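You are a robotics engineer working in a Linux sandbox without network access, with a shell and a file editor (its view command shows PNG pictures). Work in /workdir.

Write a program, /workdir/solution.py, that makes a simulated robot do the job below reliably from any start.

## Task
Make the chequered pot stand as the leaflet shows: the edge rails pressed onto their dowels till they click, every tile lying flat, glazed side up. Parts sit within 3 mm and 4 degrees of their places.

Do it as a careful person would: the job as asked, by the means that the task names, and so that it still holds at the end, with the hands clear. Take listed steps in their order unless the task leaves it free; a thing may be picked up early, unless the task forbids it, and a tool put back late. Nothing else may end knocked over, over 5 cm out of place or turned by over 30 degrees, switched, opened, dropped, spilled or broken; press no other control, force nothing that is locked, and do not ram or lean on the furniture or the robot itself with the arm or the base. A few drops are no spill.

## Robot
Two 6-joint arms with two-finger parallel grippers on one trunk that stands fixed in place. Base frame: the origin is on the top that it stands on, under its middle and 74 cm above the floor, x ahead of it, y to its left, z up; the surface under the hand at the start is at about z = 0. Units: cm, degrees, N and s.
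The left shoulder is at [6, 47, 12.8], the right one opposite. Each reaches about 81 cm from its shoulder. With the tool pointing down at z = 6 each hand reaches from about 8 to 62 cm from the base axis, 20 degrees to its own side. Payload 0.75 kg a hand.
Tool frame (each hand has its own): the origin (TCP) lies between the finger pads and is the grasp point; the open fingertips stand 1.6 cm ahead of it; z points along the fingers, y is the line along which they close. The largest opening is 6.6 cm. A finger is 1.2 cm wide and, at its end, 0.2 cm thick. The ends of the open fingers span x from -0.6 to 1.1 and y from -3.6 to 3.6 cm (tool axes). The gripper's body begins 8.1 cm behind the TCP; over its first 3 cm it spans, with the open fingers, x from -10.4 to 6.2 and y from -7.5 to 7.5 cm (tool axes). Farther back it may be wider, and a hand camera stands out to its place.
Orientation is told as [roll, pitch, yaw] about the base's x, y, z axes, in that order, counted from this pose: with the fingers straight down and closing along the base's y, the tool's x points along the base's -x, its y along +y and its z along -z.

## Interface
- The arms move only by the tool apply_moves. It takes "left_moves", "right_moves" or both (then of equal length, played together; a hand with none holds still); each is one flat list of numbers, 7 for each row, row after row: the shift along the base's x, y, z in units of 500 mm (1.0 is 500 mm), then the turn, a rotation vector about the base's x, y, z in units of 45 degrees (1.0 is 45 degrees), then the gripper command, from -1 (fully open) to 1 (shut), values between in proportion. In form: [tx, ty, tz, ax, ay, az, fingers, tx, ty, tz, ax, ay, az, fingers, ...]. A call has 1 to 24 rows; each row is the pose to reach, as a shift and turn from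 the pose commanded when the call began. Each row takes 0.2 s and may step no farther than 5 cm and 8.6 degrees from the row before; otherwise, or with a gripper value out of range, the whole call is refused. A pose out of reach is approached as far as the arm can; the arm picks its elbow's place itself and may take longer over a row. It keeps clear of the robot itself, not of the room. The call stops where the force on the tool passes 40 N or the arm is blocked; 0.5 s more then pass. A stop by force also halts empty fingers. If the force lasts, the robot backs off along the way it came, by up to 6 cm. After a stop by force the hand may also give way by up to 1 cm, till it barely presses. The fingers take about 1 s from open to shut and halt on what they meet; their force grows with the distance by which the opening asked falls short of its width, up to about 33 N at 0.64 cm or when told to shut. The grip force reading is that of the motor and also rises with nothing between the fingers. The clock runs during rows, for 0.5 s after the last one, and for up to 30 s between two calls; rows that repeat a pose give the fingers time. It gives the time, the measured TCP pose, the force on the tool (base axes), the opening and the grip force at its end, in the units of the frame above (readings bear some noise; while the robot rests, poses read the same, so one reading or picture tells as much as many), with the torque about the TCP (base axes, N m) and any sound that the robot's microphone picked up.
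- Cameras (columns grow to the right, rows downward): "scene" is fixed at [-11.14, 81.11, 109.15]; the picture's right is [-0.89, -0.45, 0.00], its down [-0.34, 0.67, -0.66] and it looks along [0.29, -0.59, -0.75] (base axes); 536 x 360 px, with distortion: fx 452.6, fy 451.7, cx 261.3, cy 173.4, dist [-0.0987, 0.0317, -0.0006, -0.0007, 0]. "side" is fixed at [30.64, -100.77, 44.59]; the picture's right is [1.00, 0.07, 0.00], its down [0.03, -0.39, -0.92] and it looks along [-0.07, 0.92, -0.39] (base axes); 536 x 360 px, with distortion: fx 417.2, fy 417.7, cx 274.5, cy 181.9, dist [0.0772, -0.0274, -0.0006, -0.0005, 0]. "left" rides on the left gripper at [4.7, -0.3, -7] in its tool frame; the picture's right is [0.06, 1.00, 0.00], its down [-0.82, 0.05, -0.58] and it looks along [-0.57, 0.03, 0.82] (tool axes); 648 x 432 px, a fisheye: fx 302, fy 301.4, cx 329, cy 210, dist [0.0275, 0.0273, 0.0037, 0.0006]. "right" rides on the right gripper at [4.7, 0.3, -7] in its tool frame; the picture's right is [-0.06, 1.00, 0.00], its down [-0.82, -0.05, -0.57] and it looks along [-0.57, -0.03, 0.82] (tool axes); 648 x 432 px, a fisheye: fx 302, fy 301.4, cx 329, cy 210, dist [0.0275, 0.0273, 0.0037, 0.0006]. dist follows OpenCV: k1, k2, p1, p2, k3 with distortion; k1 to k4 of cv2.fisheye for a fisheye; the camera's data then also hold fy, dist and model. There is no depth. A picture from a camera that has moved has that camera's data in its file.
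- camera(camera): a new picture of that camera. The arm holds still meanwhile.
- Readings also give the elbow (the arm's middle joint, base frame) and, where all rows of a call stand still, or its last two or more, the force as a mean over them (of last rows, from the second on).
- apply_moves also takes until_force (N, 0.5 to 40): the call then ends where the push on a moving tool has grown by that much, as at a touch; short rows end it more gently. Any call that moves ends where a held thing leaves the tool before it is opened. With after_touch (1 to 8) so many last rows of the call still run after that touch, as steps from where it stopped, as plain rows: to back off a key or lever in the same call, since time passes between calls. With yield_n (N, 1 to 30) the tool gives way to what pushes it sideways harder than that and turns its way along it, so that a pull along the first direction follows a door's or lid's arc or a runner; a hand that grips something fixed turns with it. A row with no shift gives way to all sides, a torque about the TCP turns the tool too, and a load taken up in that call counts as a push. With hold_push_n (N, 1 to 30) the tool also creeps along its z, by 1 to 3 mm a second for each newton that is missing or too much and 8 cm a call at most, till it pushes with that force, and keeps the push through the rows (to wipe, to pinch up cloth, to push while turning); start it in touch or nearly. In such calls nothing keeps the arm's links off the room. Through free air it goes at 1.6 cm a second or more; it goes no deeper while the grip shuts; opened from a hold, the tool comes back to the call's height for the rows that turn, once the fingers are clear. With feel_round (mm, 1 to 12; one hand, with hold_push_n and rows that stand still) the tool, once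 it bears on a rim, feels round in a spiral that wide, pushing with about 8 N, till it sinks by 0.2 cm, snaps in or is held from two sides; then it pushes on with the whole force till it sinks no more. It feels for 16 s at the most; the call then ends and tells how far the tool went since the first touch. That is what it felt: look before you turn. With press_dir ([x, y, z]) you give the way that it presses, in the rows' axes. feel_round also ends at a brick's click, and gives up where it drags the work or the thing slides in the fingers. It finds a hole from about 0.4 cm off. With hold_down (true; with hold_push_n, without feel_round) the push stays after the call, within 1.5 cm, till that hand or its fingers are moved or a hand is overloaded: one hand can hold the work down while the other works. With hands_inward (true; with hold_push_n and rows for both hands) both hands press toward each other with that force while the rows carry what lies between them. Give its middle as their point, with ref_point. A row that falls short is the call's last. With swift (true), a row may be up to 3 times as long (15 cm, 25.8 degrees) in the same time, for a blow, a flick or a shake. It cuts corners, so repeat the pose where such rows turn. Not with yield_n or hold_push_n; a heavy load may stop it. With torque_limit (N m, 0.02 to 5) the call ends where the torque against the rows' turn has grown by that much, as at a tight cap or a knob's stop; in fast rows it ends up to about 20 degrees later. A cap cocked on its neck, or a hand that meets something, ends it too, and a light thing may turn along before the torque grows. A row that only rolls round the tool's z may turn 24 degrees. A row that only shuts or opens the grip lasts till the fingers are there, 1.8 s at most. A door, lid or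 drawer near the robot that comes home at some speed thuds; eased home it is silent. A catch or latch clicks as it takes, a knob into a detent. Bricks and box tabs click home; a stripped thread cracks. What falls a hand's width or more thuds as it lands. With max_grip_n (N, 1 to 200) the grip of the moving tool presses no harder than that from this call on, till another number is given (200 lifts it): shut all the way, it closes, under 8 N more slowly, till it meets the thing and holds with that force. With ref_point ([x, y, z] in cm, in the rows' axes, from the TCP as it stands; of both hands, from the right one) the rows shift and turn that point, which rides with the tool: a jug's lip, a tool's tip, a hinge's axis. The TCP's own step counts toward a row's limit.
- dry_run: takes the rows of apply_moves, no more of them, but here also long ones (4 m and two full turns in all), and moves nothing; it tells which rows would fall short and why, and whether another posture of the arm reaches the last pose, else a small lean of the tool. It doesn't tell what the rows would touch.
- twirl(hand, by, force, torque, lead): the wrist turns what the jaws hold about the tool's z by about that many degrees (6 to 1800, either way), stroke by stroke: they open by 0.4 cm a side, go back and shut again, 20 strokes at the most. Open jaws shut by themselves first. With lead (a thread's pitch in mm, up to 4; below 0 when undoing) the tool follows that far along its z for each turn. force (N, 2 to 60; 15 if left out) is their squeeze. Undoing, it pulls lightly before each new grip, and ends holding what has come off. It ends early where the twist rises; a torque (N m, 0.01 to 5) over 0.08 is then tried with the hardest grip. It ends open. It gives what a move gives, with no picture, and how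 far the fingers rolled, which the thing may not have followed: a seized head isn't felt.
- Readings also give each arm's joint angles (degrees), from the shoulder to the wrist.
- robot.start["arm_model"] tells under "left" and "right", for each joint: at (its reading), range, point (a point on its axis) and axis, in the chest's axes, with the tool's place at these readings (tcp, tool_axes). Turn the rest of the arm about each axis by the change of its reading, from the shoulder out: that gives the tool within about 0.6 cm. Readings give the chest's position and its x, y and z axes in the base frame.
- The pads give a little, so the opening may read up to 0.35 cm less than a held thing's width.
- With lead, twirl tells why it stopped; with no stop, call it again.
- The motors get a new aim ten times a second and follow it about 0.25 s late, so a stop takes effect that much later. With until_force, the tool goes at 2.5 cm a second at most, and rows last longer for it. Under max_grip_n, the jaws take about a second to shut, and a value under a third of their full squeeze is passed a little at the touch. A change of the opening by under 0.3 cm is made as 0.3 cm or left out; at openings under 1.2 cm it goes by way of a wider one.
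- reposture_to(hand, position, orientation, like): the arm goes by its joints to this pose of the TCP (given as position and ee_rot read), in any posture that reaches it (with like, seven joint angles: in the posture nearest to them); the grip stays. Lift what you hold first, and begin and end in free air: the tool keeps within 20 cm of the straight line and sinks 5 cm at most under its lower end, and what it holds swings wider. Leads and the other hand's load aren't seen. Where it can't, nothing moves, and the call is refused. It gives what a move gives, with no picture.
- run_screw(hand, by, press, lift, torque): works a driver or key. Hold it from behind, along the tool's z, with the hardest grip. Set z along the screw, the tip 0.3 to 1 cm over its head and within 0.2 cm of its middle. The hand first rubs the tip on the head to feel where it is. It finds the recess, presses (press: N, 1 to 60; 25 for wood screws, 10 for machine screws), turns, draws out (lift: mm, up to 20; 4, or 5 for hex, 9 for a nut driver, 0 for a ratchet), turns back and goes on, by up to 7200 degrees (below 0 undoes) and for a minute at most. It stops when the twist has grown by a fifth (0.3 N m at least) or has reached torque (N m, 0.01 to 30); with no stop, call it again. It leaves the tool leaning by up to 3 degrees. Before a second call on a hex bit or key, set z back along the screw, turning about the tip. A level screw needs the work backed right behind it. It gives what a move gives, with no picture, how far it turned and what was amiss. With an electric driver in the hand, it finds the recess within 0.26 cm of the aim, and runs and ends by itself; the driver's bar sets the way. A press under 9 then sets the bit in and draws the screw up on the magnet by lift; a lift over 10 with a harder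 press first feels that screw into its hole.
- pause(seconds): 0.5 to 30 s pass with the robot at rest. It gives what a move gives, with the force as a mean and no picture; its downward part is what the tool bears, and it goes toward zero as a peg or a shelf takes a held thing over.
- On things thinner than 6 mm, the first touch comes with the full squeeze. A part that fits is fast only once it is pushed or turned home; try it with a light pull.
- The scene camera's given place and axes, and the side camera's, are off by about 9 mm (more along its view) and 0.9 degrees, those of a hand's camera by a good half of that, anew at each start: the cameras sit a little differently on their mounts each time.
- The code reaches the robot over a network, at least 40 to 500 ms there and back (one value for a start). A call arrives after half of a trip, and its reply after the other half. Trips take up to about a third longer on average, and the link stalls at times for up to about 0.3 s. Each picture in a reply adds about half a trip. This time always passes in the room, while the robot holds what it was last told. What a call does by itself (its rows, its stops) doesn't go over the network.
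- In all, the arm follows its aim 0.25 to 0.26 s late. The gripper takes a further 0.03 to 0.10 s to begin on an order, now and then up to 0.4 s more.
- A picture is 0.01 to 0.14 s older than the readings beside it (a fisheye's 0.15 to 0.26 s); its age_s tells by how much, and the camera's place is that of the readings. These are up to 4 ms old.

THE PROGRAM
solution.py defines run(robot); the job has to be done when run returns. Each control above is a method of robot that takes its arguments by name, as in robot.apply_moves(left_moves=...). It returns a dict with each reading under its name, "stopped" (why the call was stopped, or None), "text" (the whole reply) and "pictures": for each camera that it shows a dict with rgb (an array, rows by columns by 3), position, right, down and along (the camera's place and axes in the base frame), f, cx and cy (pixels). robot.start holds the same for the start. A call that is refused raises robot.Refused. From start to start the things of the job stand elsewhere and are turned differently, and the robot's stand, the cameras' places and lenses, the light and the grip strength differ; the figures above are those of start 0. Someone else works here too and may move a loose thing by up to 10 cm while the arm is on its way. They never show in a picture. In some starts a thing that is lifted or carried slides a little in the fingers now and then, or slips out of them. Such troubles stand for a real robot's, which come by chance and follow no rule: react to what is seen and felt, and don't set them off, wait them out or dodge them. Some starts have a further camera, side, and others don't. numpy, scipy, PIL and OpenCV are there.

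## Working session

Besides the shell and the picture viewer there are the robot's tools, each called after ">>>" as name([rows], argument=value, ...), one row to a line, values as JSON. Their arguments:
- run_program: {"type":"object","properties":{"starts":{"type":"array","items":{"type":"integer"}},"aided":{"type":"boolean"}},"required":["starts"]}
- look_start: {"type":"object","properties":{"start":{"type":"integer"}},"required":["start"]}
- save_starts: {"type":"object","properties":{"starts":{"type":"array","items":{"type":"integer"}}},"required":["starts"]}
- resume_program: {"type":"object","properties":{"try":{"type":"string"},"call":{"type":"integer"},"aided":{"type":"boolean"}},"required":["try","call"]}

Start 0 reads:
time: 0.0
left_position: [34.93, 6.05, 22.64]
left_ee_rot: [0.6, 0.4, 0.1]
left_force: [-0.3, 0.7, -0.1]
left_torque: [-0.04, 0.01, -0.04]
left_opening: 6.59
left_gripper_force: 0.2
left_joint angles: [54.8, 33.5, 0.0, 40.9, 0.0, 106.4, 54.8]
left_elbow: [18.4, 29.4, 34.48]
right_position: [27.08, -22.87, 31.07]
right_ee_rot: [-0.5, 0.3, 0.1]
right_force: [-0.4, -0.2, 0.0]
right_torque: [0.04, 0.01, 0.02]
right_opening: 6.59
right_gripper_force: 0.0
right_joint angles: [48.9, -5.1, 0.0, 79.9, 0.0, 105.7, 48.8]
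right_elbow: [8.2, -44.5, 43.2]
chest position: [-0.02, 0.0, 12.81]
chest axes: [[1.0, 0.0, 0.0], [0.0, 1.0, 0.0], [0.0, 0.0, 1.0]]
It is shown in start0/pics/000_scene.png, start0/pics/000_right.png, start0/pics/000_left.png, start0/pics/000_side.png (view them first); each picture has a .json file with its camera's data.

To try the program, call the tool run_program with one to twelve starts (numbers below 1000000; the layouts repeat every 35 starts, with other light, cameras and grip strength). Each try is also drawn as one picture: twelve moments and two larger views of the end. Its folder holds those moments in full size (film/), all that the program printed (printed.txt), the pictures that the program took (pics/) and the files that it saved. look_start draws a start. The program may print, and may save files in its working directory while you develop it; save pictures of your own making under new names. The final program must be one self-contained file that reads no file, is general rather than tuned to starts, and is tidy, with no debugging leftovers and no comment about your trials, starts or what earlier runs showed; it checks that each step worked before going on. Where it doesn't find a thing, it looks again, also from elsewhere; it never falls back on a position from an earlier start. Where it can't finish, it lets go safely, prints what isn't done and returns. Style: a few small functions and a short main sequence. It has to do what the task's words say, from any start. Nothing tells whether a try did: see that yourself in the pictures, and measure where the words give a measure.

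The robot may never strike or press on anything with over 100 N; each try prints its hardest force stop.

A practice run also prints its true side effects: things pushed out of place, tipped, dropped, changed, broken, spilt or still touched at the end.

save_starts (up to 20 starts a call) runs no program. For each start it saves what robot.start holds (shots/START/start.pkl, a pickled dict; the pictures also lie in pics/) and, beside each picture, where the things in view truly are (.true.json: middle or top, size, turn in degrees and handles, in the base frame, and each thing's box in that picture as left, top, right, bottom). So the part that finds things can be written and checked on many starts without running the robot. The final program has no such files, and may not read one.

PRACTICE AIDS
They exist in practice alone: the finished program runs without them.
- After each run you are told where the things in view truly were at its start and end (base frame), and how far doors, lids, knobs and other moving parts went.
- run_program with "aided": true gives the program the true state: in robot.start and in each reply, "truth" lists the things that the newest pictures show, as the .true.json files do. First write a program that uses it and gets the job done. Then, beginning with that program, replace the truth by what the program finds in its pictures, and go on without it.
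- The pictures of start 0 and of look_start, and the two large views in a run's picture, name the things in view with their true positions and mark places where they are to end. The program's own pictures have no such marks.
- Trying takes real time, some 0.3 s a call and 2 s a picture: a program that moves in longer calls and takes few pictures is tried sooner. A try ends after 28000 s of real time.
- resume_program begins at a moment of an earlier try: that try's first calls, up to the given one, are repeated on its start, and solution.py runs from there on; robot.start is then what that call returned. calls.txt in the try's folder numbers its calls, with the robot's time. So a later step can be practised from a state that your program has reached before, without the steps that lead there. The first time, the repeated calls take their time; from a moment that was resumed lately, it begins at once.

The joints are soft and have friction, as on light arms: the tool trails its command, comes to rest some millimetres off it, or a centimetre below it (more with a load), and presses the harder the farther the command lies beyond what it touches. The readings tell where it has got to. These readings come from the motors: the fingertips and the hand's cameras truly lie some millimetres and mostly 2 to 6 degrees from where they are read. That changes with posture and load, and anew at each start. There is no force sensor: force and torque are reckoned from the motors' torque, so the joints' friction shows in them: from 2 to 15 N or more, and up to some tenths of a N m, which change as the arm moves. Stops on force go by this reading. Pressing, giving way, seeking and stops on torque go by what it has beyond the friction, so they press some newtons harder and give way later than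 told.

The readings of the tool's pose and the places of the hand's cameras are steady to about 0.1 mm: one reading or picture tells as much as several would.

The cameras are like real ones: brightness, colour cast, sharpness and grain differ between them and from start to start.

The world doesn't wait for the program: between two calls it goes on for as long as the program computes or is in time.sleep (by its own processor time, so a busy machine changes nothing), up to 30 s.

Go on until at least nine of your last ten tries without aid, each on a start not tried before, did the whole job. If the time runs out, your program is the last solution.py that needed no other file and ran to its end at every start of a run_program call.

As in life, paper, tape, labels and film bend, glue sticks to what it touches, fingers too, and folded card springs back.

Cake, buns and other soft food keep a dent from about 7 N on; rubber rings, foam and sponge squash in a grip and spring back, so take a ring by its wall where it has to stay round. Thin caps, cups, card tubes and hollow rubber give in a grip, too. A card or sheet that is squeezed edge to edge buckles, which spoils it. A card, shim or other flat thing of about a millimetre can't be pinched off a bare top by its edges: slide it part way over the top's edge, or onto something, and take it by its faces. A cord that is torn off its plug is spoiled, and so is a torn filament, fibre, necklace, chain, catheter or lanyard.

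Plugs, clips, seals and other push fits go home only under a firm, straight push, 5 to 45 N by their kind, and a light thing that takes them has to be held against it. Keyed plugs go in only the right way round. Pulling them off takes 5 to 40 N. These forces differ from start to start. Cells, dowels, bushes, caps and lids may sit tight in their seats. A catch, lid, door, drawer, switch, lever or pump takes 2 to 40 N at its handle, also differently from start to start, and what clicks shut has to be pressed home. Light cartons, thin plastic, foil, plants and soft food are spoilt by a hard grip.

```bash
cd /workdir; ls -laR . | head -50; cat start0/pics/*.json; nproc; free -g; python3 -V; pip list 2>/dev/null
```

```text
.:
total 16
drwxr-xr-x  4 agent agent 4096 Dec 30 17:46 .
drwxr-xr-x 22 root  root  4096 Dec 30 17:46 ..
drwxr-xr-x  2 agent agent 4096 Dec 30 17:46 pics
drwxr-xr-x  3 agent agent 4096 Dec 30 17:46 start0

./pics:
total 8
drwxr-xr-x 2 agent agent 4096 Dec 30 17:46 .
drwxr-xr-x 4 agent agent 4096 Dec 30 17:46 ..

./start0:
total 12
drwxr-xr-x 3 agent agent 4096 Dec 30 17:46 .
drwxr-xr-x 4 agent agent 4096 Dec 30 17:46 ..
drwxr-xr-x 2 agent agent 4096 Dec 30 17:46 pics

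./start0/pics:
total 1296
drwxr-xr-x 2 agent agent   4096 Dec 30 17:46 .
drwxr-xr-x 3 agent agent   4096 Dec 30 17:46 ..
-rw-r--r-- 1 agent agent    267 Jan  1  1970 000_left.json
-rw-r--r-- 1 agent agent 342762 Jan  1  1970 000_left.png
-rw-r--r-- 1 agent agent    269 Jan  1  1970 000_right.json
-rw-r--r-- 1 agent agent 369673 Jan  1  1970 000_right.png
-rw-r--r-- 1 agent agent    278 Jan  1  1970 000_scene.json
-rw-r--r-- 1 agent agent 287390 Jan  1  1970 000_scene.png
-rw-r--r-- 1 agent agent    274 Jan  1  1970 000_side.json
-rw-r--r-- 1 agent agent 293715 Jan  1  1970 000_side.png
{"position": [30.32, 5.72, 29.72], "right": [-0.0618, 0.9981, 0.0118], "down": [0.8202, 0.0441, 0.5702], "along": [0.5686, 0.045, -0.8213], "f": 302.0, "cx": 329.0, "cy": 210.0, "fy": 301.4, "dist": [0.0275, 0.0273, 0.0037, 0.0006], "model": "fisheye", "age_s": 0.22}{"position": [22.39, -22.6, 38.14], "right": [0.058, 0.9982, -0.008], "down": [0.8199, -0.0431, 0.5709], "along": [0.5696, -0.0396, -0.821], "f": 302.0, "cx": 329.0, "cy": 210.0, "fy": 301.4, "dist": [0.0275, 0.0273, 0.0037, 0.0006], "model": "fisheye", "age_s": 0.239}{"position": [-11.14, 81.11, 109.15], "right": [-0.8947, -0.4467, 0.0], "down": [-0.3369, 0.6748, -0.6566], "along": [0.2933, -0.5875, -0.7542], "f": 452.6, "cx": 261.3, "cy": 173.4, "fy": 451.7, "dist": [-0.0987, 0.0317, -0.0006, -0.0007, 0], "model": "radial", "age_s": 0.028}{"position": [30.64, -100.77, 44.59], "right": [0.9972, 0.0745, 0.0], "down": [0.029, -0.3885, -0.921], "along": [-0.0687, 0.9184, -0.3896], "f": 417.2, "cx": 274.5, "cy": 181.9, "fy": 417.7, "dist": [0.0772, -0.0274, -0.0006, -0.0005, 0], "model": "radial", "age_s": 0.044}2
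               total        used        free      shared  buff/cache   available
Mem:               3           0           3           0           0           3
Swap:              0           0           0
Python 3.13.15
```

View /workdir/start0/pics/000_scene.png

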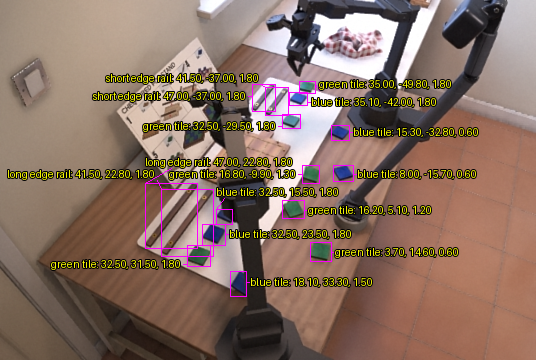

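View /workdir/start0/pics/000_right.png

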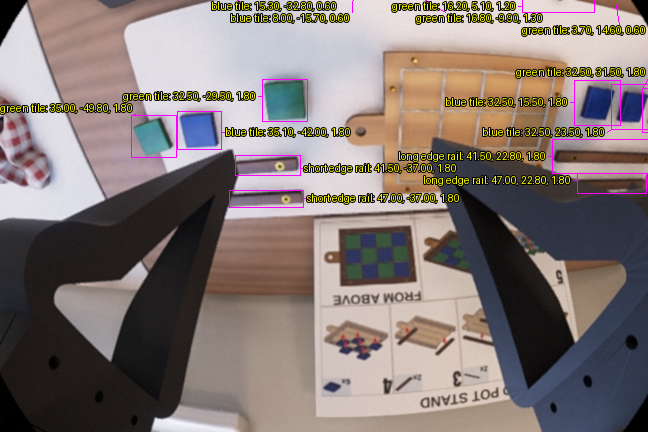

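View /workdir/start0/pics/000_left.png

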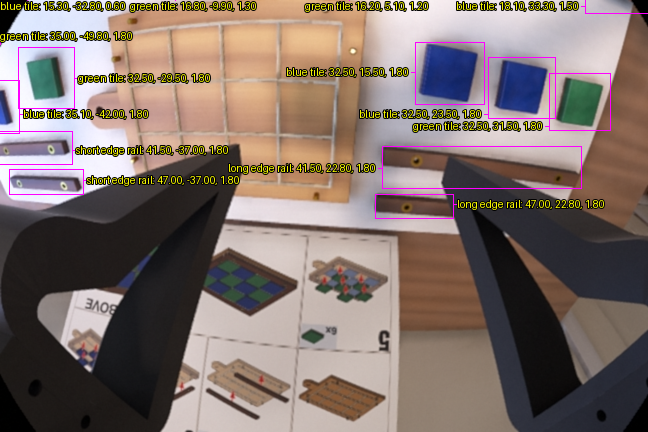

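View /workdir/start0/pics/000_side.png

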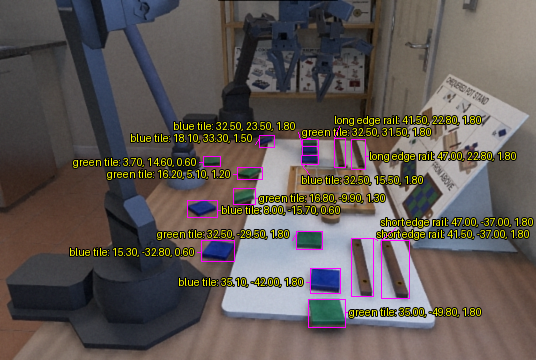

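>>> save_starts(starts=[0,1,2,3,4,5,6,7,8,9,10,11,12,13,14,15,16,17,18,19])

```text
shots/0: start.pkl, pics/000_scene.true.json, pics/000_right.true.json, pics/000_left.true.json, pics/000_side.true.json
shots/1: start.pkl, pics/000_scene.true.json, pics/000_right.true.json, pics/000_left.true.json, pics/000_side.true.json
shots/2: start.pkl, pics/000_scene.true.json, pics/000_right.true.json, pics/000_left.true.json, pics/000_side.true.json
shots/3: start.pkl, pics/000_scene.true.json, pics/000_right.true.json, pics/000_left.true.json, pics/000_side.true.json
shots/4: start.pkl, pics/000_scene.true.json, pics/000_right.true.json, pics/000_left.true.json, pics/000_side.true.json
shots/5: start.pkl, pics/000_scene.true.json, pics/000_right.true.json, pics/000_left.true.json, pics/000_side.true.json
shots/6: start.pkl, pics/000_scene.true.json, pics/000_right.true.json, pics/000_left.true.json, pics/000_side.true.json
shots/7: start.pkl, pics/000_scene.true.json, pics/000_right.true.json, pics/000_left.true.json, pics/000_side.true.json
shots/8: start.pkl, pics/000_scene.true.json, pics/000_right.true.json, pics/000_left.true.json, pics/000_side.true.json
shots/9: start.pkl, pics/000_scene.true.json, pics/000_right.true.json, pics/000_left.true.json, pics/000_side.true.json
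shots/10: start.pkl, pics/000_scene.true.json, pics/000_right.true.json, pics/000_left.true.json, pics/000_side.true.json
shots/11: start.pkl, pics/000_scene.true.json, pics/000_right.true.json, pics/000_left.true.json, pics/000_side.true.json
shots/12: start.pkl, pics/000_scene.true.json, pics/000_right.true.json, pics/000_left.true.json, pics/000_side.true.json
shots/13: start.pkl, pics/000_scene.true.json, pics/000_right.true.json, pics/000_left.true.json, pics/000_side.true.json
shots/14: start.pkl, pics/000_scene.true.json, pics/000_right.true.json, pics/000_left.true.json, pics/000_side.true.json
shots/15: start.pkl, pics/000_scene.true.json, pics/000_right.true.json, pics/000_left.true.json, pics/000_side.true.json
shots/16: start.pkl, pics/000_scene.true.json, pics/000_right.true.json, pics/000_left.true.json, pics/000_side.true.json
shots/17: start.pkl, pics/000_scene.true.json, pics/000_right.true.json, pics/000_left.true.json, pics/000_side.true.json
shots/18: start.pkl, pics/000_scene.true.json, pics/000_right.true.json, pics/000_left.true.json, pics/000_side.true.json
shots/19: start.pkl, pics/000_scene.true.json, pics/000_right.true.json, pics/000_left.true.json, pics/000_side.true.json
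```

```bash
cd /workdir; ls -R shots/0 shots/1; cat shots/0/pics/000_scene.true.json; echo; python3 -c "
import pickle
s=pickle.load(open('shots/0/start.pkl','rb'))
for k,v in s.items():
    if k=='pictures':
        for c,p in v.items(): print(c,{a:(b if a!='rgb' else b.shape) for a,b in p.items()})
    else: print(k,':',v)
"; python3 -c "
import numpy, scipy, cv2, PIL; print(numpy.__version__, scipy.__version__, cv2.__version__, PIL.__version__)
import importlib
for m in ['matplotlib','torch','sklearn','skimage','mujoco','numba']:
    try: importlib.import_module(m); print(m,'ok')
    except Exception as e: print(m,'no')
"; which gcc g++ cc
```

```text
shots/0:
pics
start.pkl

shots/0/pics:
000_left.json
000_left.png
000_left.true.json
000_right.json
000_right.png
000_right.true.json
000_scene.json
000_scene.png
000_scene.true.json
000_side.json
000_side.png
000_side.true.json

shots/1:
pics
start.pkl

shots/1/pics:
000_left.json
000_left.png
000_left.true.json
000_right.json
000_right.png
000_right.true.json
000_scene.json
000_scene.png
000_scene.true.json
000_side.json
000_side.png
000_side.true.json
{"time_s": 0.0, "things": [{"name": "blue tile", "centre": [18.1, 33.3, 1.5], "size": [4.8, 4.8, 1.2], "yaw": 0.0, "tilt": 23, "foot_top_z": [0.0, 3.0], "box": [230, 271, 246, 296]}, {"name": "green tile", "centre": [32.5, 31.5, 1.8], "size": [4.8, 4.8, 1.2], "yaw": -86.0, "tilt": 0, "foot_top_z": [1.2, 2.4], "box": [187, 245, 210, 266]}, {"name": "blue tile", "centre": [15.3, -32.8, 0.6], "size": [4.8, 4.8, 1.2], "yaw": -100.0, "tilt": 0, "foot_top_z": [0.0, 1.2], "box": [331, 125, 349, 140]}, {"name": "green tile", "centre": [16.8, -9.9, 1.3], "size": [4.8, 4.8, 1.2], "yaw": 13.0, "tilt": 14, "foot_top_z": [0.0, 2.6], "box": [302, 165, 319, 183]}, {"name": "blue tile",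 "centre": [32.5, 23.5, 1.8], "size": [4.8, 4.8, 1.2], "yaw": -88.0, "tilt": 0, "foot_top_z": [1.2, 2.4], "box": [202, 224, 225, 245]}, {"name": "green tile", "centre": [35.0, -49.8, 1.8], "size": [4.8, 4.8, 1.2], "yaw": 96.0, "tilt": 0, "foot_top_z": [1.2, 2.4], "box": [299, 81, 315, 93]}, {"name": "blue tile", "centre": [35.1, -42.0, 1.8], "size": [4.8, 4.8, 1.2], "yaw": 86.0, "tilt": 0, "foot_top_z": [1.2, 2.4], "box": [289, 92, 307, 105]}, {"name": "green tile", "centre": [16.2, 5.1, 1.2], "size": [4.8, 4.8, 1.2], "yaw": 52.0, "tilt": 12, "foot_top_z": [0.0, 2.5], "box": [282, 200, 304, 218]}, {"name": "blue tile", "centre": [32.5, 15.5, 1.8], "size": [4.8, 4.8, 1.2], "yaw": -91.0, "tilt": 0, "foot_top_z": [1.2, 2.4], "box": [216, 209, 232, 224]}, {"name": "green tile", "centre": [32.5, -29.5, 1.8], "size": [4.8, 4.8, 1.2], "yaw": -92.0, "tilt": 0, "foot_top_z": [1.2, 2.4], "box": [282, 114, 300, 128]}, {"name": "blue tile", "centre": [8.0, -15.7, 0.6], "size": [4.8, 4.8, 1.2], "yaw": 136.0, "tilt": 0, "foot_top_z": [0.0, 1.2], "box": [333, 165, 353, 181]}, {"name": "green tile", "centre": [3.7, 14.6, 0.6], "size": [4.8, 4.8, 1.2], "yaw": 101.0, "tilt": 0, "foot_top_z": [0.0, 1.2], "box": [310, 242, 331, 261]}, {"name": "long edge rail", "centre": [41.5, 22.8, 1.8], "size": [24.8, 1.8, 1.1], "yaw": -90.0, "tilt": 0, "foot_top_z": [1.2, 2.3], "box": [161, 189, 213, 256]}, {"name": "long edge rail", "centre": [47.0, 22.8, 1.8], "size": [24.8, 1.8, 1.1], "yaw": -90.0, "tilt": 0, "foot_top_z": [1.2, 2.3], "box": [145, 183, 197, 248]}, {"name": "short edge rail", "centre": [41.5, -37.0, 1.8], "size": [1.8, 15.9, 1.1], "yaw": 0.0, "tilt": 0, "foot_top_z": [1.2, 2.3], "box": [265, 87, 288, 115]}, {"name": "short edge rail", "centre": [47.0, -37.0, 1.8], "size": [1.8, 15.9,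 1.1], "yaw": 0.0, "tilt": 0, "foot_top_z": [1.2, 2.3], "box": [252, 84, 275, 111]}]}
stopped : None
text : time: 0.0
left_position: [34.93, 6.05, 22.64]
left_ee_rot: [0.6, 0.4, 0.1]
left_force: [-0.3, 0.7, -0.1]
left_torque: [-0.04, 0.01, -0.04]
left_opening: 6.59
left_gripper_force: 0.2
left_joint angles: [54.8, 33.5, 0.0, 40.9, 0.0, 106.4, 54.8]
left_elbow: [18.4, 29.4, 34.48]
right_position: [27.08, -22.87, 31.07]
right_ee_rot: [-0.5, 0.3, 0.1]
right_force: [-0.4, -0.2, 0.0]
right_torque: [0.04, 0.01, 0.02]
right_opening: 6.59
right_gripper_force: 0.0
right_joint angles: [48.9, -5.1, 0.0, 79.9, 0.0, 105.7, 48.8]
right_elbow: [8.2, -44.5, 43.2]
chest position: [-0.02, 0.0, 12.81]
chest axes: [[1.0, 0.0, 0.0], [0.0, 1.0, 0.0], [0.0, 0.0, 1.0]]
time : 0.0
left_position : [34.93, 6.05, 22.64]
left_ee_rot : [0.6, 0.4, 0.1]
left_force : [-0.3, 0.7, -0.1]
left_torque : [-0.04, 0.01, -0.04]
left_opening : 6.59
left_gripper_force : 0.2
left_joint angles : [54.8, 33.5, 0.0, 40.9, 0.0, 106.4, 54.8]
left_elbow : [18.4, 29.4, 34.48]
right_position : [27.08, -22.87, 31.07]
right_ee_rot : [-0.5, 0.3, 0.1]
right_force : [-0.4, -0.2, 0.0]
right_torque : [0.04, 0.01, 0.02]
right_opening : 6.59
right_gripper_force : 0.0
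right_joint angles : [48.9, -5.1, 0.0, 79.9, 0.0, 105.7, 48.8]
right_elbow : [8.2, -44.5, 43.2]
chest position : [-0.02, 0.0, 12.81]
chest axes : [[1.0, 0.0, 0.0], [0.0, 1.0, 0.0], [0.0, 0.0, 1.0]]
scene {'position': array([-11.14,  81.11, 109.15]), 'right': array([-0.8947, -0.4467,  0.    ]), 'down': array([-0.3369,  0.6748, -0.6566]), 'along': array([ 0.2933, -0.5875, -0.7542]), 'f': 452.6, 'cx': 261.3, 'cy': 173.4, 'fy': 451.7, 'dist': array([-0.0987,  0.0317, -0.0006, -0.0007,  0.    ]), 'model': 'radial', 'age_s': 0.028, 'rgb': (360, 536, 3)}
right {'position': array([ 22.39, -22.6 ,  38.14]), 'right': array([ 0.058 ,  0.9982, -0.008 ]), 'down': array([ 0.8199, -0.0431,  0.5709]), 'along': array([ 0.5696, -0.0396, -0.821 ]), 'f': 302.0, 'cx': 329.0, 'cy': 210.0, 'fy': 301.4, 'dist': array([0.0275, 0.0273, 0.0037, 0.0006]), 'model': 'fisheye', 'age_s': 0.239, 'rgb': (432, 648, 3)}
left {'position': array([30.32,  5.72, 29.72]), 'right': array([-0.0618,  0.9981,  0.0118]), 'down': array([0.8202, 0.0441, 0.5702]), 'along': array([ 0.5686,  0.045 , -0.8213]), 'f': 302.0, 'cx': 329.0, 'cy': 210.0, 'fy': 301.4, 'dist': array([0.0275, 0.0273, 0.0037, 0.0006]), 'model': 'fisheye', 'age_s': 0.22, 'rgb': (432, 648, 3)}
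side {'position': array([  30.64, -100.77,   44.59]), 'right': array([0.9972, 0.0745, 0.    ]), 'down': array([ 0.029 , -0.3885, -0.921 ]), 'along': array([-0.0687,  0.9184, -0.3896]), 'f': 417.2, 'cx': 274.5, 'cy': 181.9, 'fy': 417.7, 'dist': array([ 0.0772, -0.0274, -0.0006, -0.0005,  0.    ]), 'model': 'radial', 'age_s': 0.044, 'rgb': (360, 536, 3)}
arm_model : {'left': {'at': [54.76, 33.47, 0.0, 40.9, -0.01, 106.38, 54.81], 'range': [[-175.0, 175.0], [-104.0, 70.0], [0.0, 0.0], [2.0, 178.0], [-175.0, 175.0], [-105.0, 126.0], [-175.0, 175.0]], 'point': [[6.0, 47.0, -4.8], [6.0, 47.0, 0.0], [6.0, 47.0, 0.0], [18.41, 29.43, 21.74], [29.52, 13.7, 27.13], [35.08, 5.83, 29.83], [35.0, 5.94, 19.35]], 'axis': [[0.0, 0.0, -1.0], [0.8168, 0.577, 0.0], [0.0, 0.0, 0.0], [0.8168, 0.577, 0.0], [-0.5556, 0.7866, -0.2694], [0.8168, 0.577, 0.0001], [0.0075, -0.0107, 0.9999]], 'slides': [False, False, False, False, False, False, False], 'tcp': [34.94, 6.05, 9.85], 'tool_axes': [[-1.0, -0.0016, 0.0067], [-0.0015, 0.9999, 0.0107], [-0.0067, 0.0107, -0.9999]]}, 'right': {'at': [48.89, -5.09, 0.0, 79.94, -0.03, 105.73, 48.77], 'range': [[-175.0, 175.0], [-104.0, 70.0], [0.0, 0.0], [2.0, 178.0], [-175.0, 175.0], [-105.0, 126.0], [-175.0, 175.0]], 'point': [[6.0, -47.0, -4.8], [6.0, -47.0, 0.0], [6.0, -47.0, 0.0], [8.15, -44.54, 30.41], [20.84, -29.99, 35.64], [27.19, -22.72, 38.25], [27.13, -22.8, 27.78]], 'axis': [[0.0, 0.0, 1.0], [-0.7534, 0.6576, 0.0], [0.0, 0.0, 0.0], [-0.7534, 0.6576, 0.0], [0.6347, 0.7272, 0.2613], [-0.7533, 0.6577, -0.0005], [-0.0063, -0.008, -0.9999]], 'slides': [False, False, False, False, False, False, False], 'tcp': [27.07, -22.88, 18.28], 'tool_axes': [[-1.0, -0.001, 0.0055], [-0.0011, 1.0, -0.008], [-0.0055, -0.008, -1.0]]}}
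2.3.5 1.16.1 4.12.0 12.3.0
matplotlib no
torch no
sklearn no
skimage no
mujoco ok
numba nowhich: no gcc in (/usr/local/sbin:/usr/local/bin:/usr/sbin:/usr/bin:/sbin:/bin)
which: no g++ in (/usr/local/sbin:/usr/local/bin:/usr/sbin:/usr/bin:/sbin:/bin)
which: no cc in (/usr/local/sbin:/usr/local/bin:/usr/sbin:/usr/bin:/sbin:/bin)
```

```bash
cd /workdir; mkdir -p v; cat > tools.py <<'E'
import pickle, json, glob, numpy as np, cv2
from PIL import Image
def load(s): return pickle.load(open(f'/workdir/shots/{s}/start.pkl','rb'))
def truth(s):
    out={}
    for f in glob.glob(f'/workdir/shots/{s}/pics/*.true.json'):
        for t in json.load(open(f))['things']:
            out[(t['name'],tuple(t['centre']))]=t
    return sorted(out.values(),key=lambda t:(t['name'],t['centre']))
def sheet(ims,cols,path,scale=1):
    h=max(i.shape[0] for i in ims); w=max(i.shape[1] for i in ims)
    rows=(len(ims)+cols-1)//cols
    o=np.zeros((rows*h,cols*w,3),np.uint8)
    for k,i in enumerate(ims): o[k//cols*h:k//cols*h+i.shape[0],k%cols*w:k%cols*w+i.shape[1]]=i
    if scale!=1: o=cv2.resize(o,None,fx=scale,fy=scale,interpolation=cv2.INTER_CUBIC if scale>1 else cv2.INTER_AREA)
    Image.fromarray(o).save(path)
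E
python3 -c "
from tools import *
for s in range(8):
    print('start',s, list(load(s)['pictures']), load(s)['left_position'], load(s)['right_position'])
    for t in truth(s): print('  ',t['name'],t['centre'],t['size'],t['yaw'],t['tilt'],{k:v for k,v in t.items() if k not in ('name','centre','size','yaw','tilt','box','foot_top_z')} or '')
sheet([load(s)['pictures']['scene']['rgb'] for s in range(12)],3,'v/scenes.png')
s=load(0)
sheet([s['pictures'][c]['rgb'] for c in ['right','left']],1,'v/s0.png',2)
"
```

```text
start 0 ['scene', 'right', 'left', 'side'] [34.93, 6.05, 22.64] [27.08, -22.87, 31.07]
   blue tile [8.0, -15.7, 0.6] [4.8, 4.8, 1.2] 136.0 0 
   blue tile [15.3, -32.8, 0.6] [4.8, 4.8, 1.2] -100.0 0 
   blue tile [18.1, 33.3, 1.5] [4.8, 4.8, 1.2] 0.0 23 
   blue tile [32.5, 15.5, 1.8] [4.8, 4.8, 1.2] -91.0 0 
   blue tile [32.5, 23.5, 1.8] [4.8, 4.8, 1.2] -88.0 0 
   blue tile [35.1, -42.0, 1.8] [4.8, 4.8, 1.2] 86.0 0 
   green tile [3.7, 14.6, 0.6] [4.8, 4.8, 1.2] 101.0 0 
   green tile [16.2, 5.1, 1.2] [4.8, 4.8, 1.2] 52.0 12 
   green tile [16.8, -9.9, 1.3] [4.8, 4.8, 1.2] 13.0 14 
   green tile [32.5, -29.5, 1.8] [4.8, 4.8, 1.2] -92.0 0 
   green tile [32.5, 31.5, 1.8] [4.8, 4.8, 1.2] -86.0 0 
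   green tile [35.0, -49.8, 1.8] [4.8, 4.8, 1.2] 96.0 0 
   long edge rail [41.5, 22.8, 1.8] [24.8, 1.8, 1.1] -90.0 0 
   long edge rail [47.0, 22.8, 1.8] [24.8, 1.8, 1.1] -90.0 0 
   short edge rail [41.5, -37.0, 1.8] [1.8, 15.9, 1.1] 0.0 0 
   short edge rail [47.0, -37.0, 1.8] [1.8, 15.9, 1.1] 0.0 0 
start 1 ['scene', 'right', 'left', 'side'] [35.04, 5.52, 22.6] [29.35, -19.86, 29.23]
   blue tile [10.5, 20.4, 0.6] [4.8, 4.8, 1.2] -115.0 0 
   blue tile [22.1, -7.7, 1.8] [4.8, 4.8, 1.2] -76.0 0 
   blue tile [22.3, -26.7, 1.8] [4.8, 4.8, 1.2] 62.0 0 
   blue tile [32.5, -27.5, 1.8] [4.8, 4.8, 1.2] -87.0 0 
   blue tile [32.5, 25.5, 1.8] [4.8, 4.8, 1.2] -91.0 0 
   blue tile [32.8, 32.5, 1.8] [4.8, 4.8, 1.2] 11.0 0 
   green tile [16.8, -34.6, 1.3] [4.8, 4.8, 1.2] -108.0 14 
   green tile [20.4, 8.0, 1.8] [4.8, 4.8, 1.2] -72.0 0 
   green tile [22.1, 45.1, 1.8] [4.8, 4.8, 1.2] 88.0 0 
   green tile [32.5, -19.5, 1.8] [4.8, 4.8, 1.2] -92.0 0 
   green tile [32.5, 41.5, 1.8] [4.8, 4.8, 1.2] -86.0 0 
   green tile [43.9, -40.8, 1.5] [4.8, 4.8, 1.2] -1.0 24 
   long edge rail [41.5, 32.8, 1.8] [24.8, 1.8, 1.1] -90.0 0 
   long edge rail [47.0, 32.8, 1.8] [24.8, 1.8, 1.1] -90.0 0 
   short edge rail [41.5, -27.0, 1.8] [1.8, 15.9, 1.1] 0.0 0 
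   short edge rail [47.0, -27.0, 1.8] [1.8, 15.9, 1.1] 0.0 0 
start 2 ['scene', 'right', 'left', 'side'] [29.02, 0.7, 22.57] [35.73, -31.55, 22.89]
   blue tile [12.0, -34.0, 0.6] [4.8, 4.8, 1.2] -3.0 0 
   blue tile [17.3, -22.4, 1.4] [4.8, 4.8, 1.2] 27.0 15 
   blue tile [17.7, 12.3, 1.4] [4.8, 4.8, 1.2] 106.0 17 
   blue tile [32.5, -32.5, 1.8] [4.8, 4.8, 1.2] -87.0 0 
   blue tile [32.5, 20.5, 1.8] [4.8, 4.8, 1.2] -91.0 0 
   blue tile [33.4, 29.3, 1.8] [4.8, 4.8, 1.2] 75.0 0 
   green tile [9.4, 23.6, 0.6] [4.8, 4.8, 1.2] -1.0 0 
   green tile [22.3, -13.6, 1.8] [4.8, 4.8, 1.2] -140.0 0 
   green tile [24.9, -35.2, 1.8] [4.8, 4.8, 1.2] 167.0 0 
   green tile [32.5, -24.5, 1.8] [4.8, 4.8, 1.2] -92.0 0 
   green tile [33.2, 41.6, 1.6] [4.8, 4.8, 1.2] -91.0 26 
   green tile [33.6, -42.8, 1.8] [4.8, 4.8, 1.2] 145.0 0 
   long edge rail [41.5, 27.8, 1.8] [24.8, 1.8, 1.1] -90.0 0 
   long edge rail [47.0, 27.8, 1.8] [24.8, 1.8, 1.1] -90.0 0 
   short edge rail [41.5, -32.0, 1.8] [1.8, 15.9, 1.1] 0.0 0 
   short edge rail [47.0, -32.0, 1.8] [1.8, 15.9, 1.1] 0.0 0 
start 3 ['scene', 'right', 'left', 'side'] [39.7, 46.95, 30.35] [31.0, -28.15, 30.88]
   blue tile [11.7, 1.0, 0.6] [4.8, 4.8, 1.2] 115.0 0 
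   blue tile [20.5, 23.0, 1.8] [4.8, 4.8, 1.2] 122.0 0 
   blue tile [23.7, -46.8, 1.8] [4.8, 4.8, 1.2] -31.0 0 
   blue tile [32.5, 23.5, 1.8] [4.8, 4.8, 1.2] -87.0 0 
   blue tile [33.7, -42.3, 1.8] [4.8, 4.8, 1.2] 83.0 0 
   blue tile [36.1, 16.4, 1.8] [4.8, 4.8, 1.2] -86.0 0 
   green tile [12.2, 9.8, 0.6] [4.8, 4.8, 1.2] 165.0 0 
   green tile [19.9, 34.4, 1.8] [4.8, 4.8, 1.2] -89.0 0 
   green tile [20.9, -28.9, 1.8] [4.8, 4.8, 1.2] -78.0 0 
   green tile [32.5, -29.5, 1.8] [4.8, 4.8, 1.2] -92.0 0 
   green tile [32.5, 31.5, 1.8] [4.8, 4.8, 1.2] -86.0 0 
   green tile [34.5, -49.8, 1.8] [4.8, 4.8, 1.2] -132.0 0 
   long edge rail [41.5, 22.8, 1.8] [24.8, 1.8, 1.1] -90.0 0 
   long edge rail [47.0, 22.8, 1.8] [24.8, 1.8, 1.1] -90.0 0 
   short edge rail [41.5, -37.0, 1.8] [1.8, 15.9, 1.1] 0.0 0 
   short edge rail [47.0, -37.0, 1.8] [1.8, 15.9, 1.1] 0.0 0 
start 4 ['scene', 'right', 'left', 'side'] [34.85, 6.34, 22.59] [29.92, -18.97, 29.04]
   blue tile [16.3, -26.1, 1.3] [4.8, 4.8, 1.2] -34.0 12 
   blue tile [21.1, -40.5, 1.6] [4.8, 4.8, 1.2] -63.0 20 
   blue tile [21.1, 31.9, 1.8] [4.8, 4.8, 1.2] -48.0 0 
   blue tile [31.5, 22.9, 1.8] [4.8, 4.8, 1.2] 28.0 0 
   blue tile [31.9, 31.8, 1.8] [4.8, 4.8, 1.2] -1.0 0 
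   blue tile [40.6, -39.9, 1.8] [4.8, 4.8, 1.2] -95.0 0 
   green tile [11.1, 30.4, 0.6] [4.8, 4.8, 1.2] -3.0 0 
   green tile [21.1, 1.7, 1.8] [4.8, 4.8, 1.2] -39.0 0 
   green tile [24.2, -24.3, 1.8] [4.8, 4.8, 1.2] 166.0 0 
   green tile [32.5, -19.5, 1.8] [4.8, 4.8, 1.2] -92.0 0 
   green tile [33.5, -38.5, 1.8] [4.8, 4.8, 1.2] 160.0 0 
   green tile [33.8, 47.0, 1.5] [4.8, 4.8, 1.2] 14.0 19 
   long edge rail [41.5, 32.8, 1.8] [24.8, 1.8, 1.1] -90.0 0 
   long edge rail [47.0, 32.8, 1.8] [24.8, 1.8, 1.1] -90.0 0 
   short edge rail [41.5, -27.0, 1.8] [1.8, 15.9, 1.1] 0.0 0 
   short edge rail [47.0, -27.0, 1.8] [1.8, 15.9, 1.1] 0.0 0 
start 5 ['scene', 'right', 'left', 'side'] [39.63, 46.97, 22.36] [34.23, -28.93, 22.83]
   blue tile [10.4, -25.7, 0.6] [4.8, 4.8, 1.2] 62.0 0 
   blue tile [18.6, 29.6, 1.7] [4.8, 4.8, 1.2] 137.0 20 
   blue tile [21.6, -25.7, 1.8] [4.8, 4.8, 1.2] -162.0 0 
   blue tile [31.0, 13.4, 1.8] [4.8, 4.8, 1.2] 86.0 0 
   blue tile [35.4, -38.2, 1.8] [4.8, 4.8, 1.2] 41.0 0 
   blue tile [35.6, 29.1, 1.8] [4.8, 4.8, 1.2] -165.0 0 
   green tile [20.2, 8.1, 1.8] [4.8, 4.8, 1.2] 65.0 0 
   green tile [21.7, -0.7, 1.8] [4.8, 4.8, 1.2] -7.0 0 
   green tile [22.2, -42.3, 1.8] [4.8, 4.8, 1.2] 35.0 0 
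   green tile [33.2, 37.2, 1.5] [4.8, 4.8, 1.2] -26.0 17 
   green tile [33.8, -27.4, 1.8] [4.8, 4.8, 1.2] -74.0 0 
   green tile [34.2, -49.9, 1.8] [4.8, 4.8, 1.2] -78.0 0 
   long edge rail [41.5, 22.8, 1.8] [24.8, 1.8, 1.1] -90.0 0 
   long edge rail [47.0, 22.8, 1.8] [24.8, 1.8, 1.1] -90.0 0 
   short edge rail [41.5, -37.0, 1.8] [1.8, 15.9, 1.1] 0.0 0 
   short edge rail [47.0, -37.0, 1.8] [1.8, 15.9, 1.1] 0.0 0 
start 6 ['scene', 'right', 'left', 'side'] [39.68, 46.97, 27.9] [40.49, -39.84, 28.36]
   blue tile [12.1, -17.0, 0.6] [4.8, 4.8, 1.2] -67.0 0 
   blue tile [21.3, 6.5, 1.8] [4.8, 4.8, 1.2] 173.0 0 
   blue tile [22.6, -22.8, 1.8] [4.8, 4.8, 1.2] 174.0 0 
   blue tile [31.3, 24.6, 1.8] [4.8, 4.8, 1.2] 90.0 0 
   blue tile [32.5, 15.5, 1.8] [4.8, 4.8, 1.2] -91.0 0 
   blue tile [34.7, -39.7, 1.8] [4.8, 4.8, 1.2] -160.0 0 
   green tile [8.2, 24.0, 0.6] [4.8, 4.8, 1.2] -3.0 0 
   green tile [11.8, 13.7, 0.6] [4.8, 4.8, 1.2] -177.0 0 
   green tile [12.9, -31.7, 0.6] [4.8, 4.8, 1.2] -13.0 0 
   green tile [32.5, -29.5, 1.8] [4.8, 4.8, 1.2] -92.0 0 
   green tile [34.9, 35.6, 1.8] [4.8, 4.8, 1.2] -46.0 0 
   green tile [36.8, -51.3, 1.4] [4.8, 4.8, 1.2] 116.0 16 
   long edge rail [41.5, 22.8, 1.8] [24.8, 1.8, 1.1] -90.0 0 
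   long edge rail [47.0, 22.8, 1.8] [24.8, 1.8, 1.1] -90.0 0 
   short edge rail [41.5, -37.0, 1.8] [1.8, 15.9, 1.1] 0.0 0 
   short edge rail [47.0, -37.0, 1.8] [1.8, 15.9, 1.1] 0.0 0 
start 7 ['scene', 'right', 'left', 'side'] [33.2, 12.53, 27.34] [31.56, -16.13, 27.45]
   blue tile [16.3, -13.1, 1.2] [4.8, 4.8, 1.2] 109.0 12 
   blue tile [18.5, 33.7, 1.7] [4.8, 4.8, 1.2] 137.0 19 
   blue tile [20.6, -40.5, 1.7] [4.8, 4.8, 1.2] -108.0 23 
   blue tile [32.5, 25.5, 1.8] [4.8, 4.8, 1.2] -91.0 0 
   blue tile [32.5, 33.5, 1.8] [4.8, 4.8, 1.2] -87.0 0 
   blue tile [35.2, -26.6, 1.8] [4.8, 4.8, 1.2] 77.0 0 
   green tile [15.0, -22.5, 0.6] [4.8, 4.8, 1.2] 6.0 0 
   green tile [20.9, 15.7, 1.8] [4.8, 4.8, 1.2] -125.0 0 
   green tile [25.0, 43.5, 1.8] [4.8, 4.8, 1.2] -155.0 0 
   green tile [32.5, -35.5, 1.8] [4.8, 4.8, 1.2] -89.0 0 
   green tile [32.5, -19.5, 1.8] [4.8, 4.8, 1.2] -92.0 0 
   green tile [34.8, 42.5, 1.8] [4.8, 4.8, 1.2] -34.0 0 
   long edge rail [41.5, 32.8, 1.8] [24.8, 1.8, 1.1] -90.0 0 
   long edge rail [47.0, 32.8, 1.8] [24.8, 1.8, 1.1] -90.0 0 
   short edge rail [41.5, -27.0, 1.8] [1.8, 15.9, 1.1] 0.0 0 
   short edge rail [47.0, -27.0, 1.8] [1.8, 15.9, 1.1] 0.0 0 
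```

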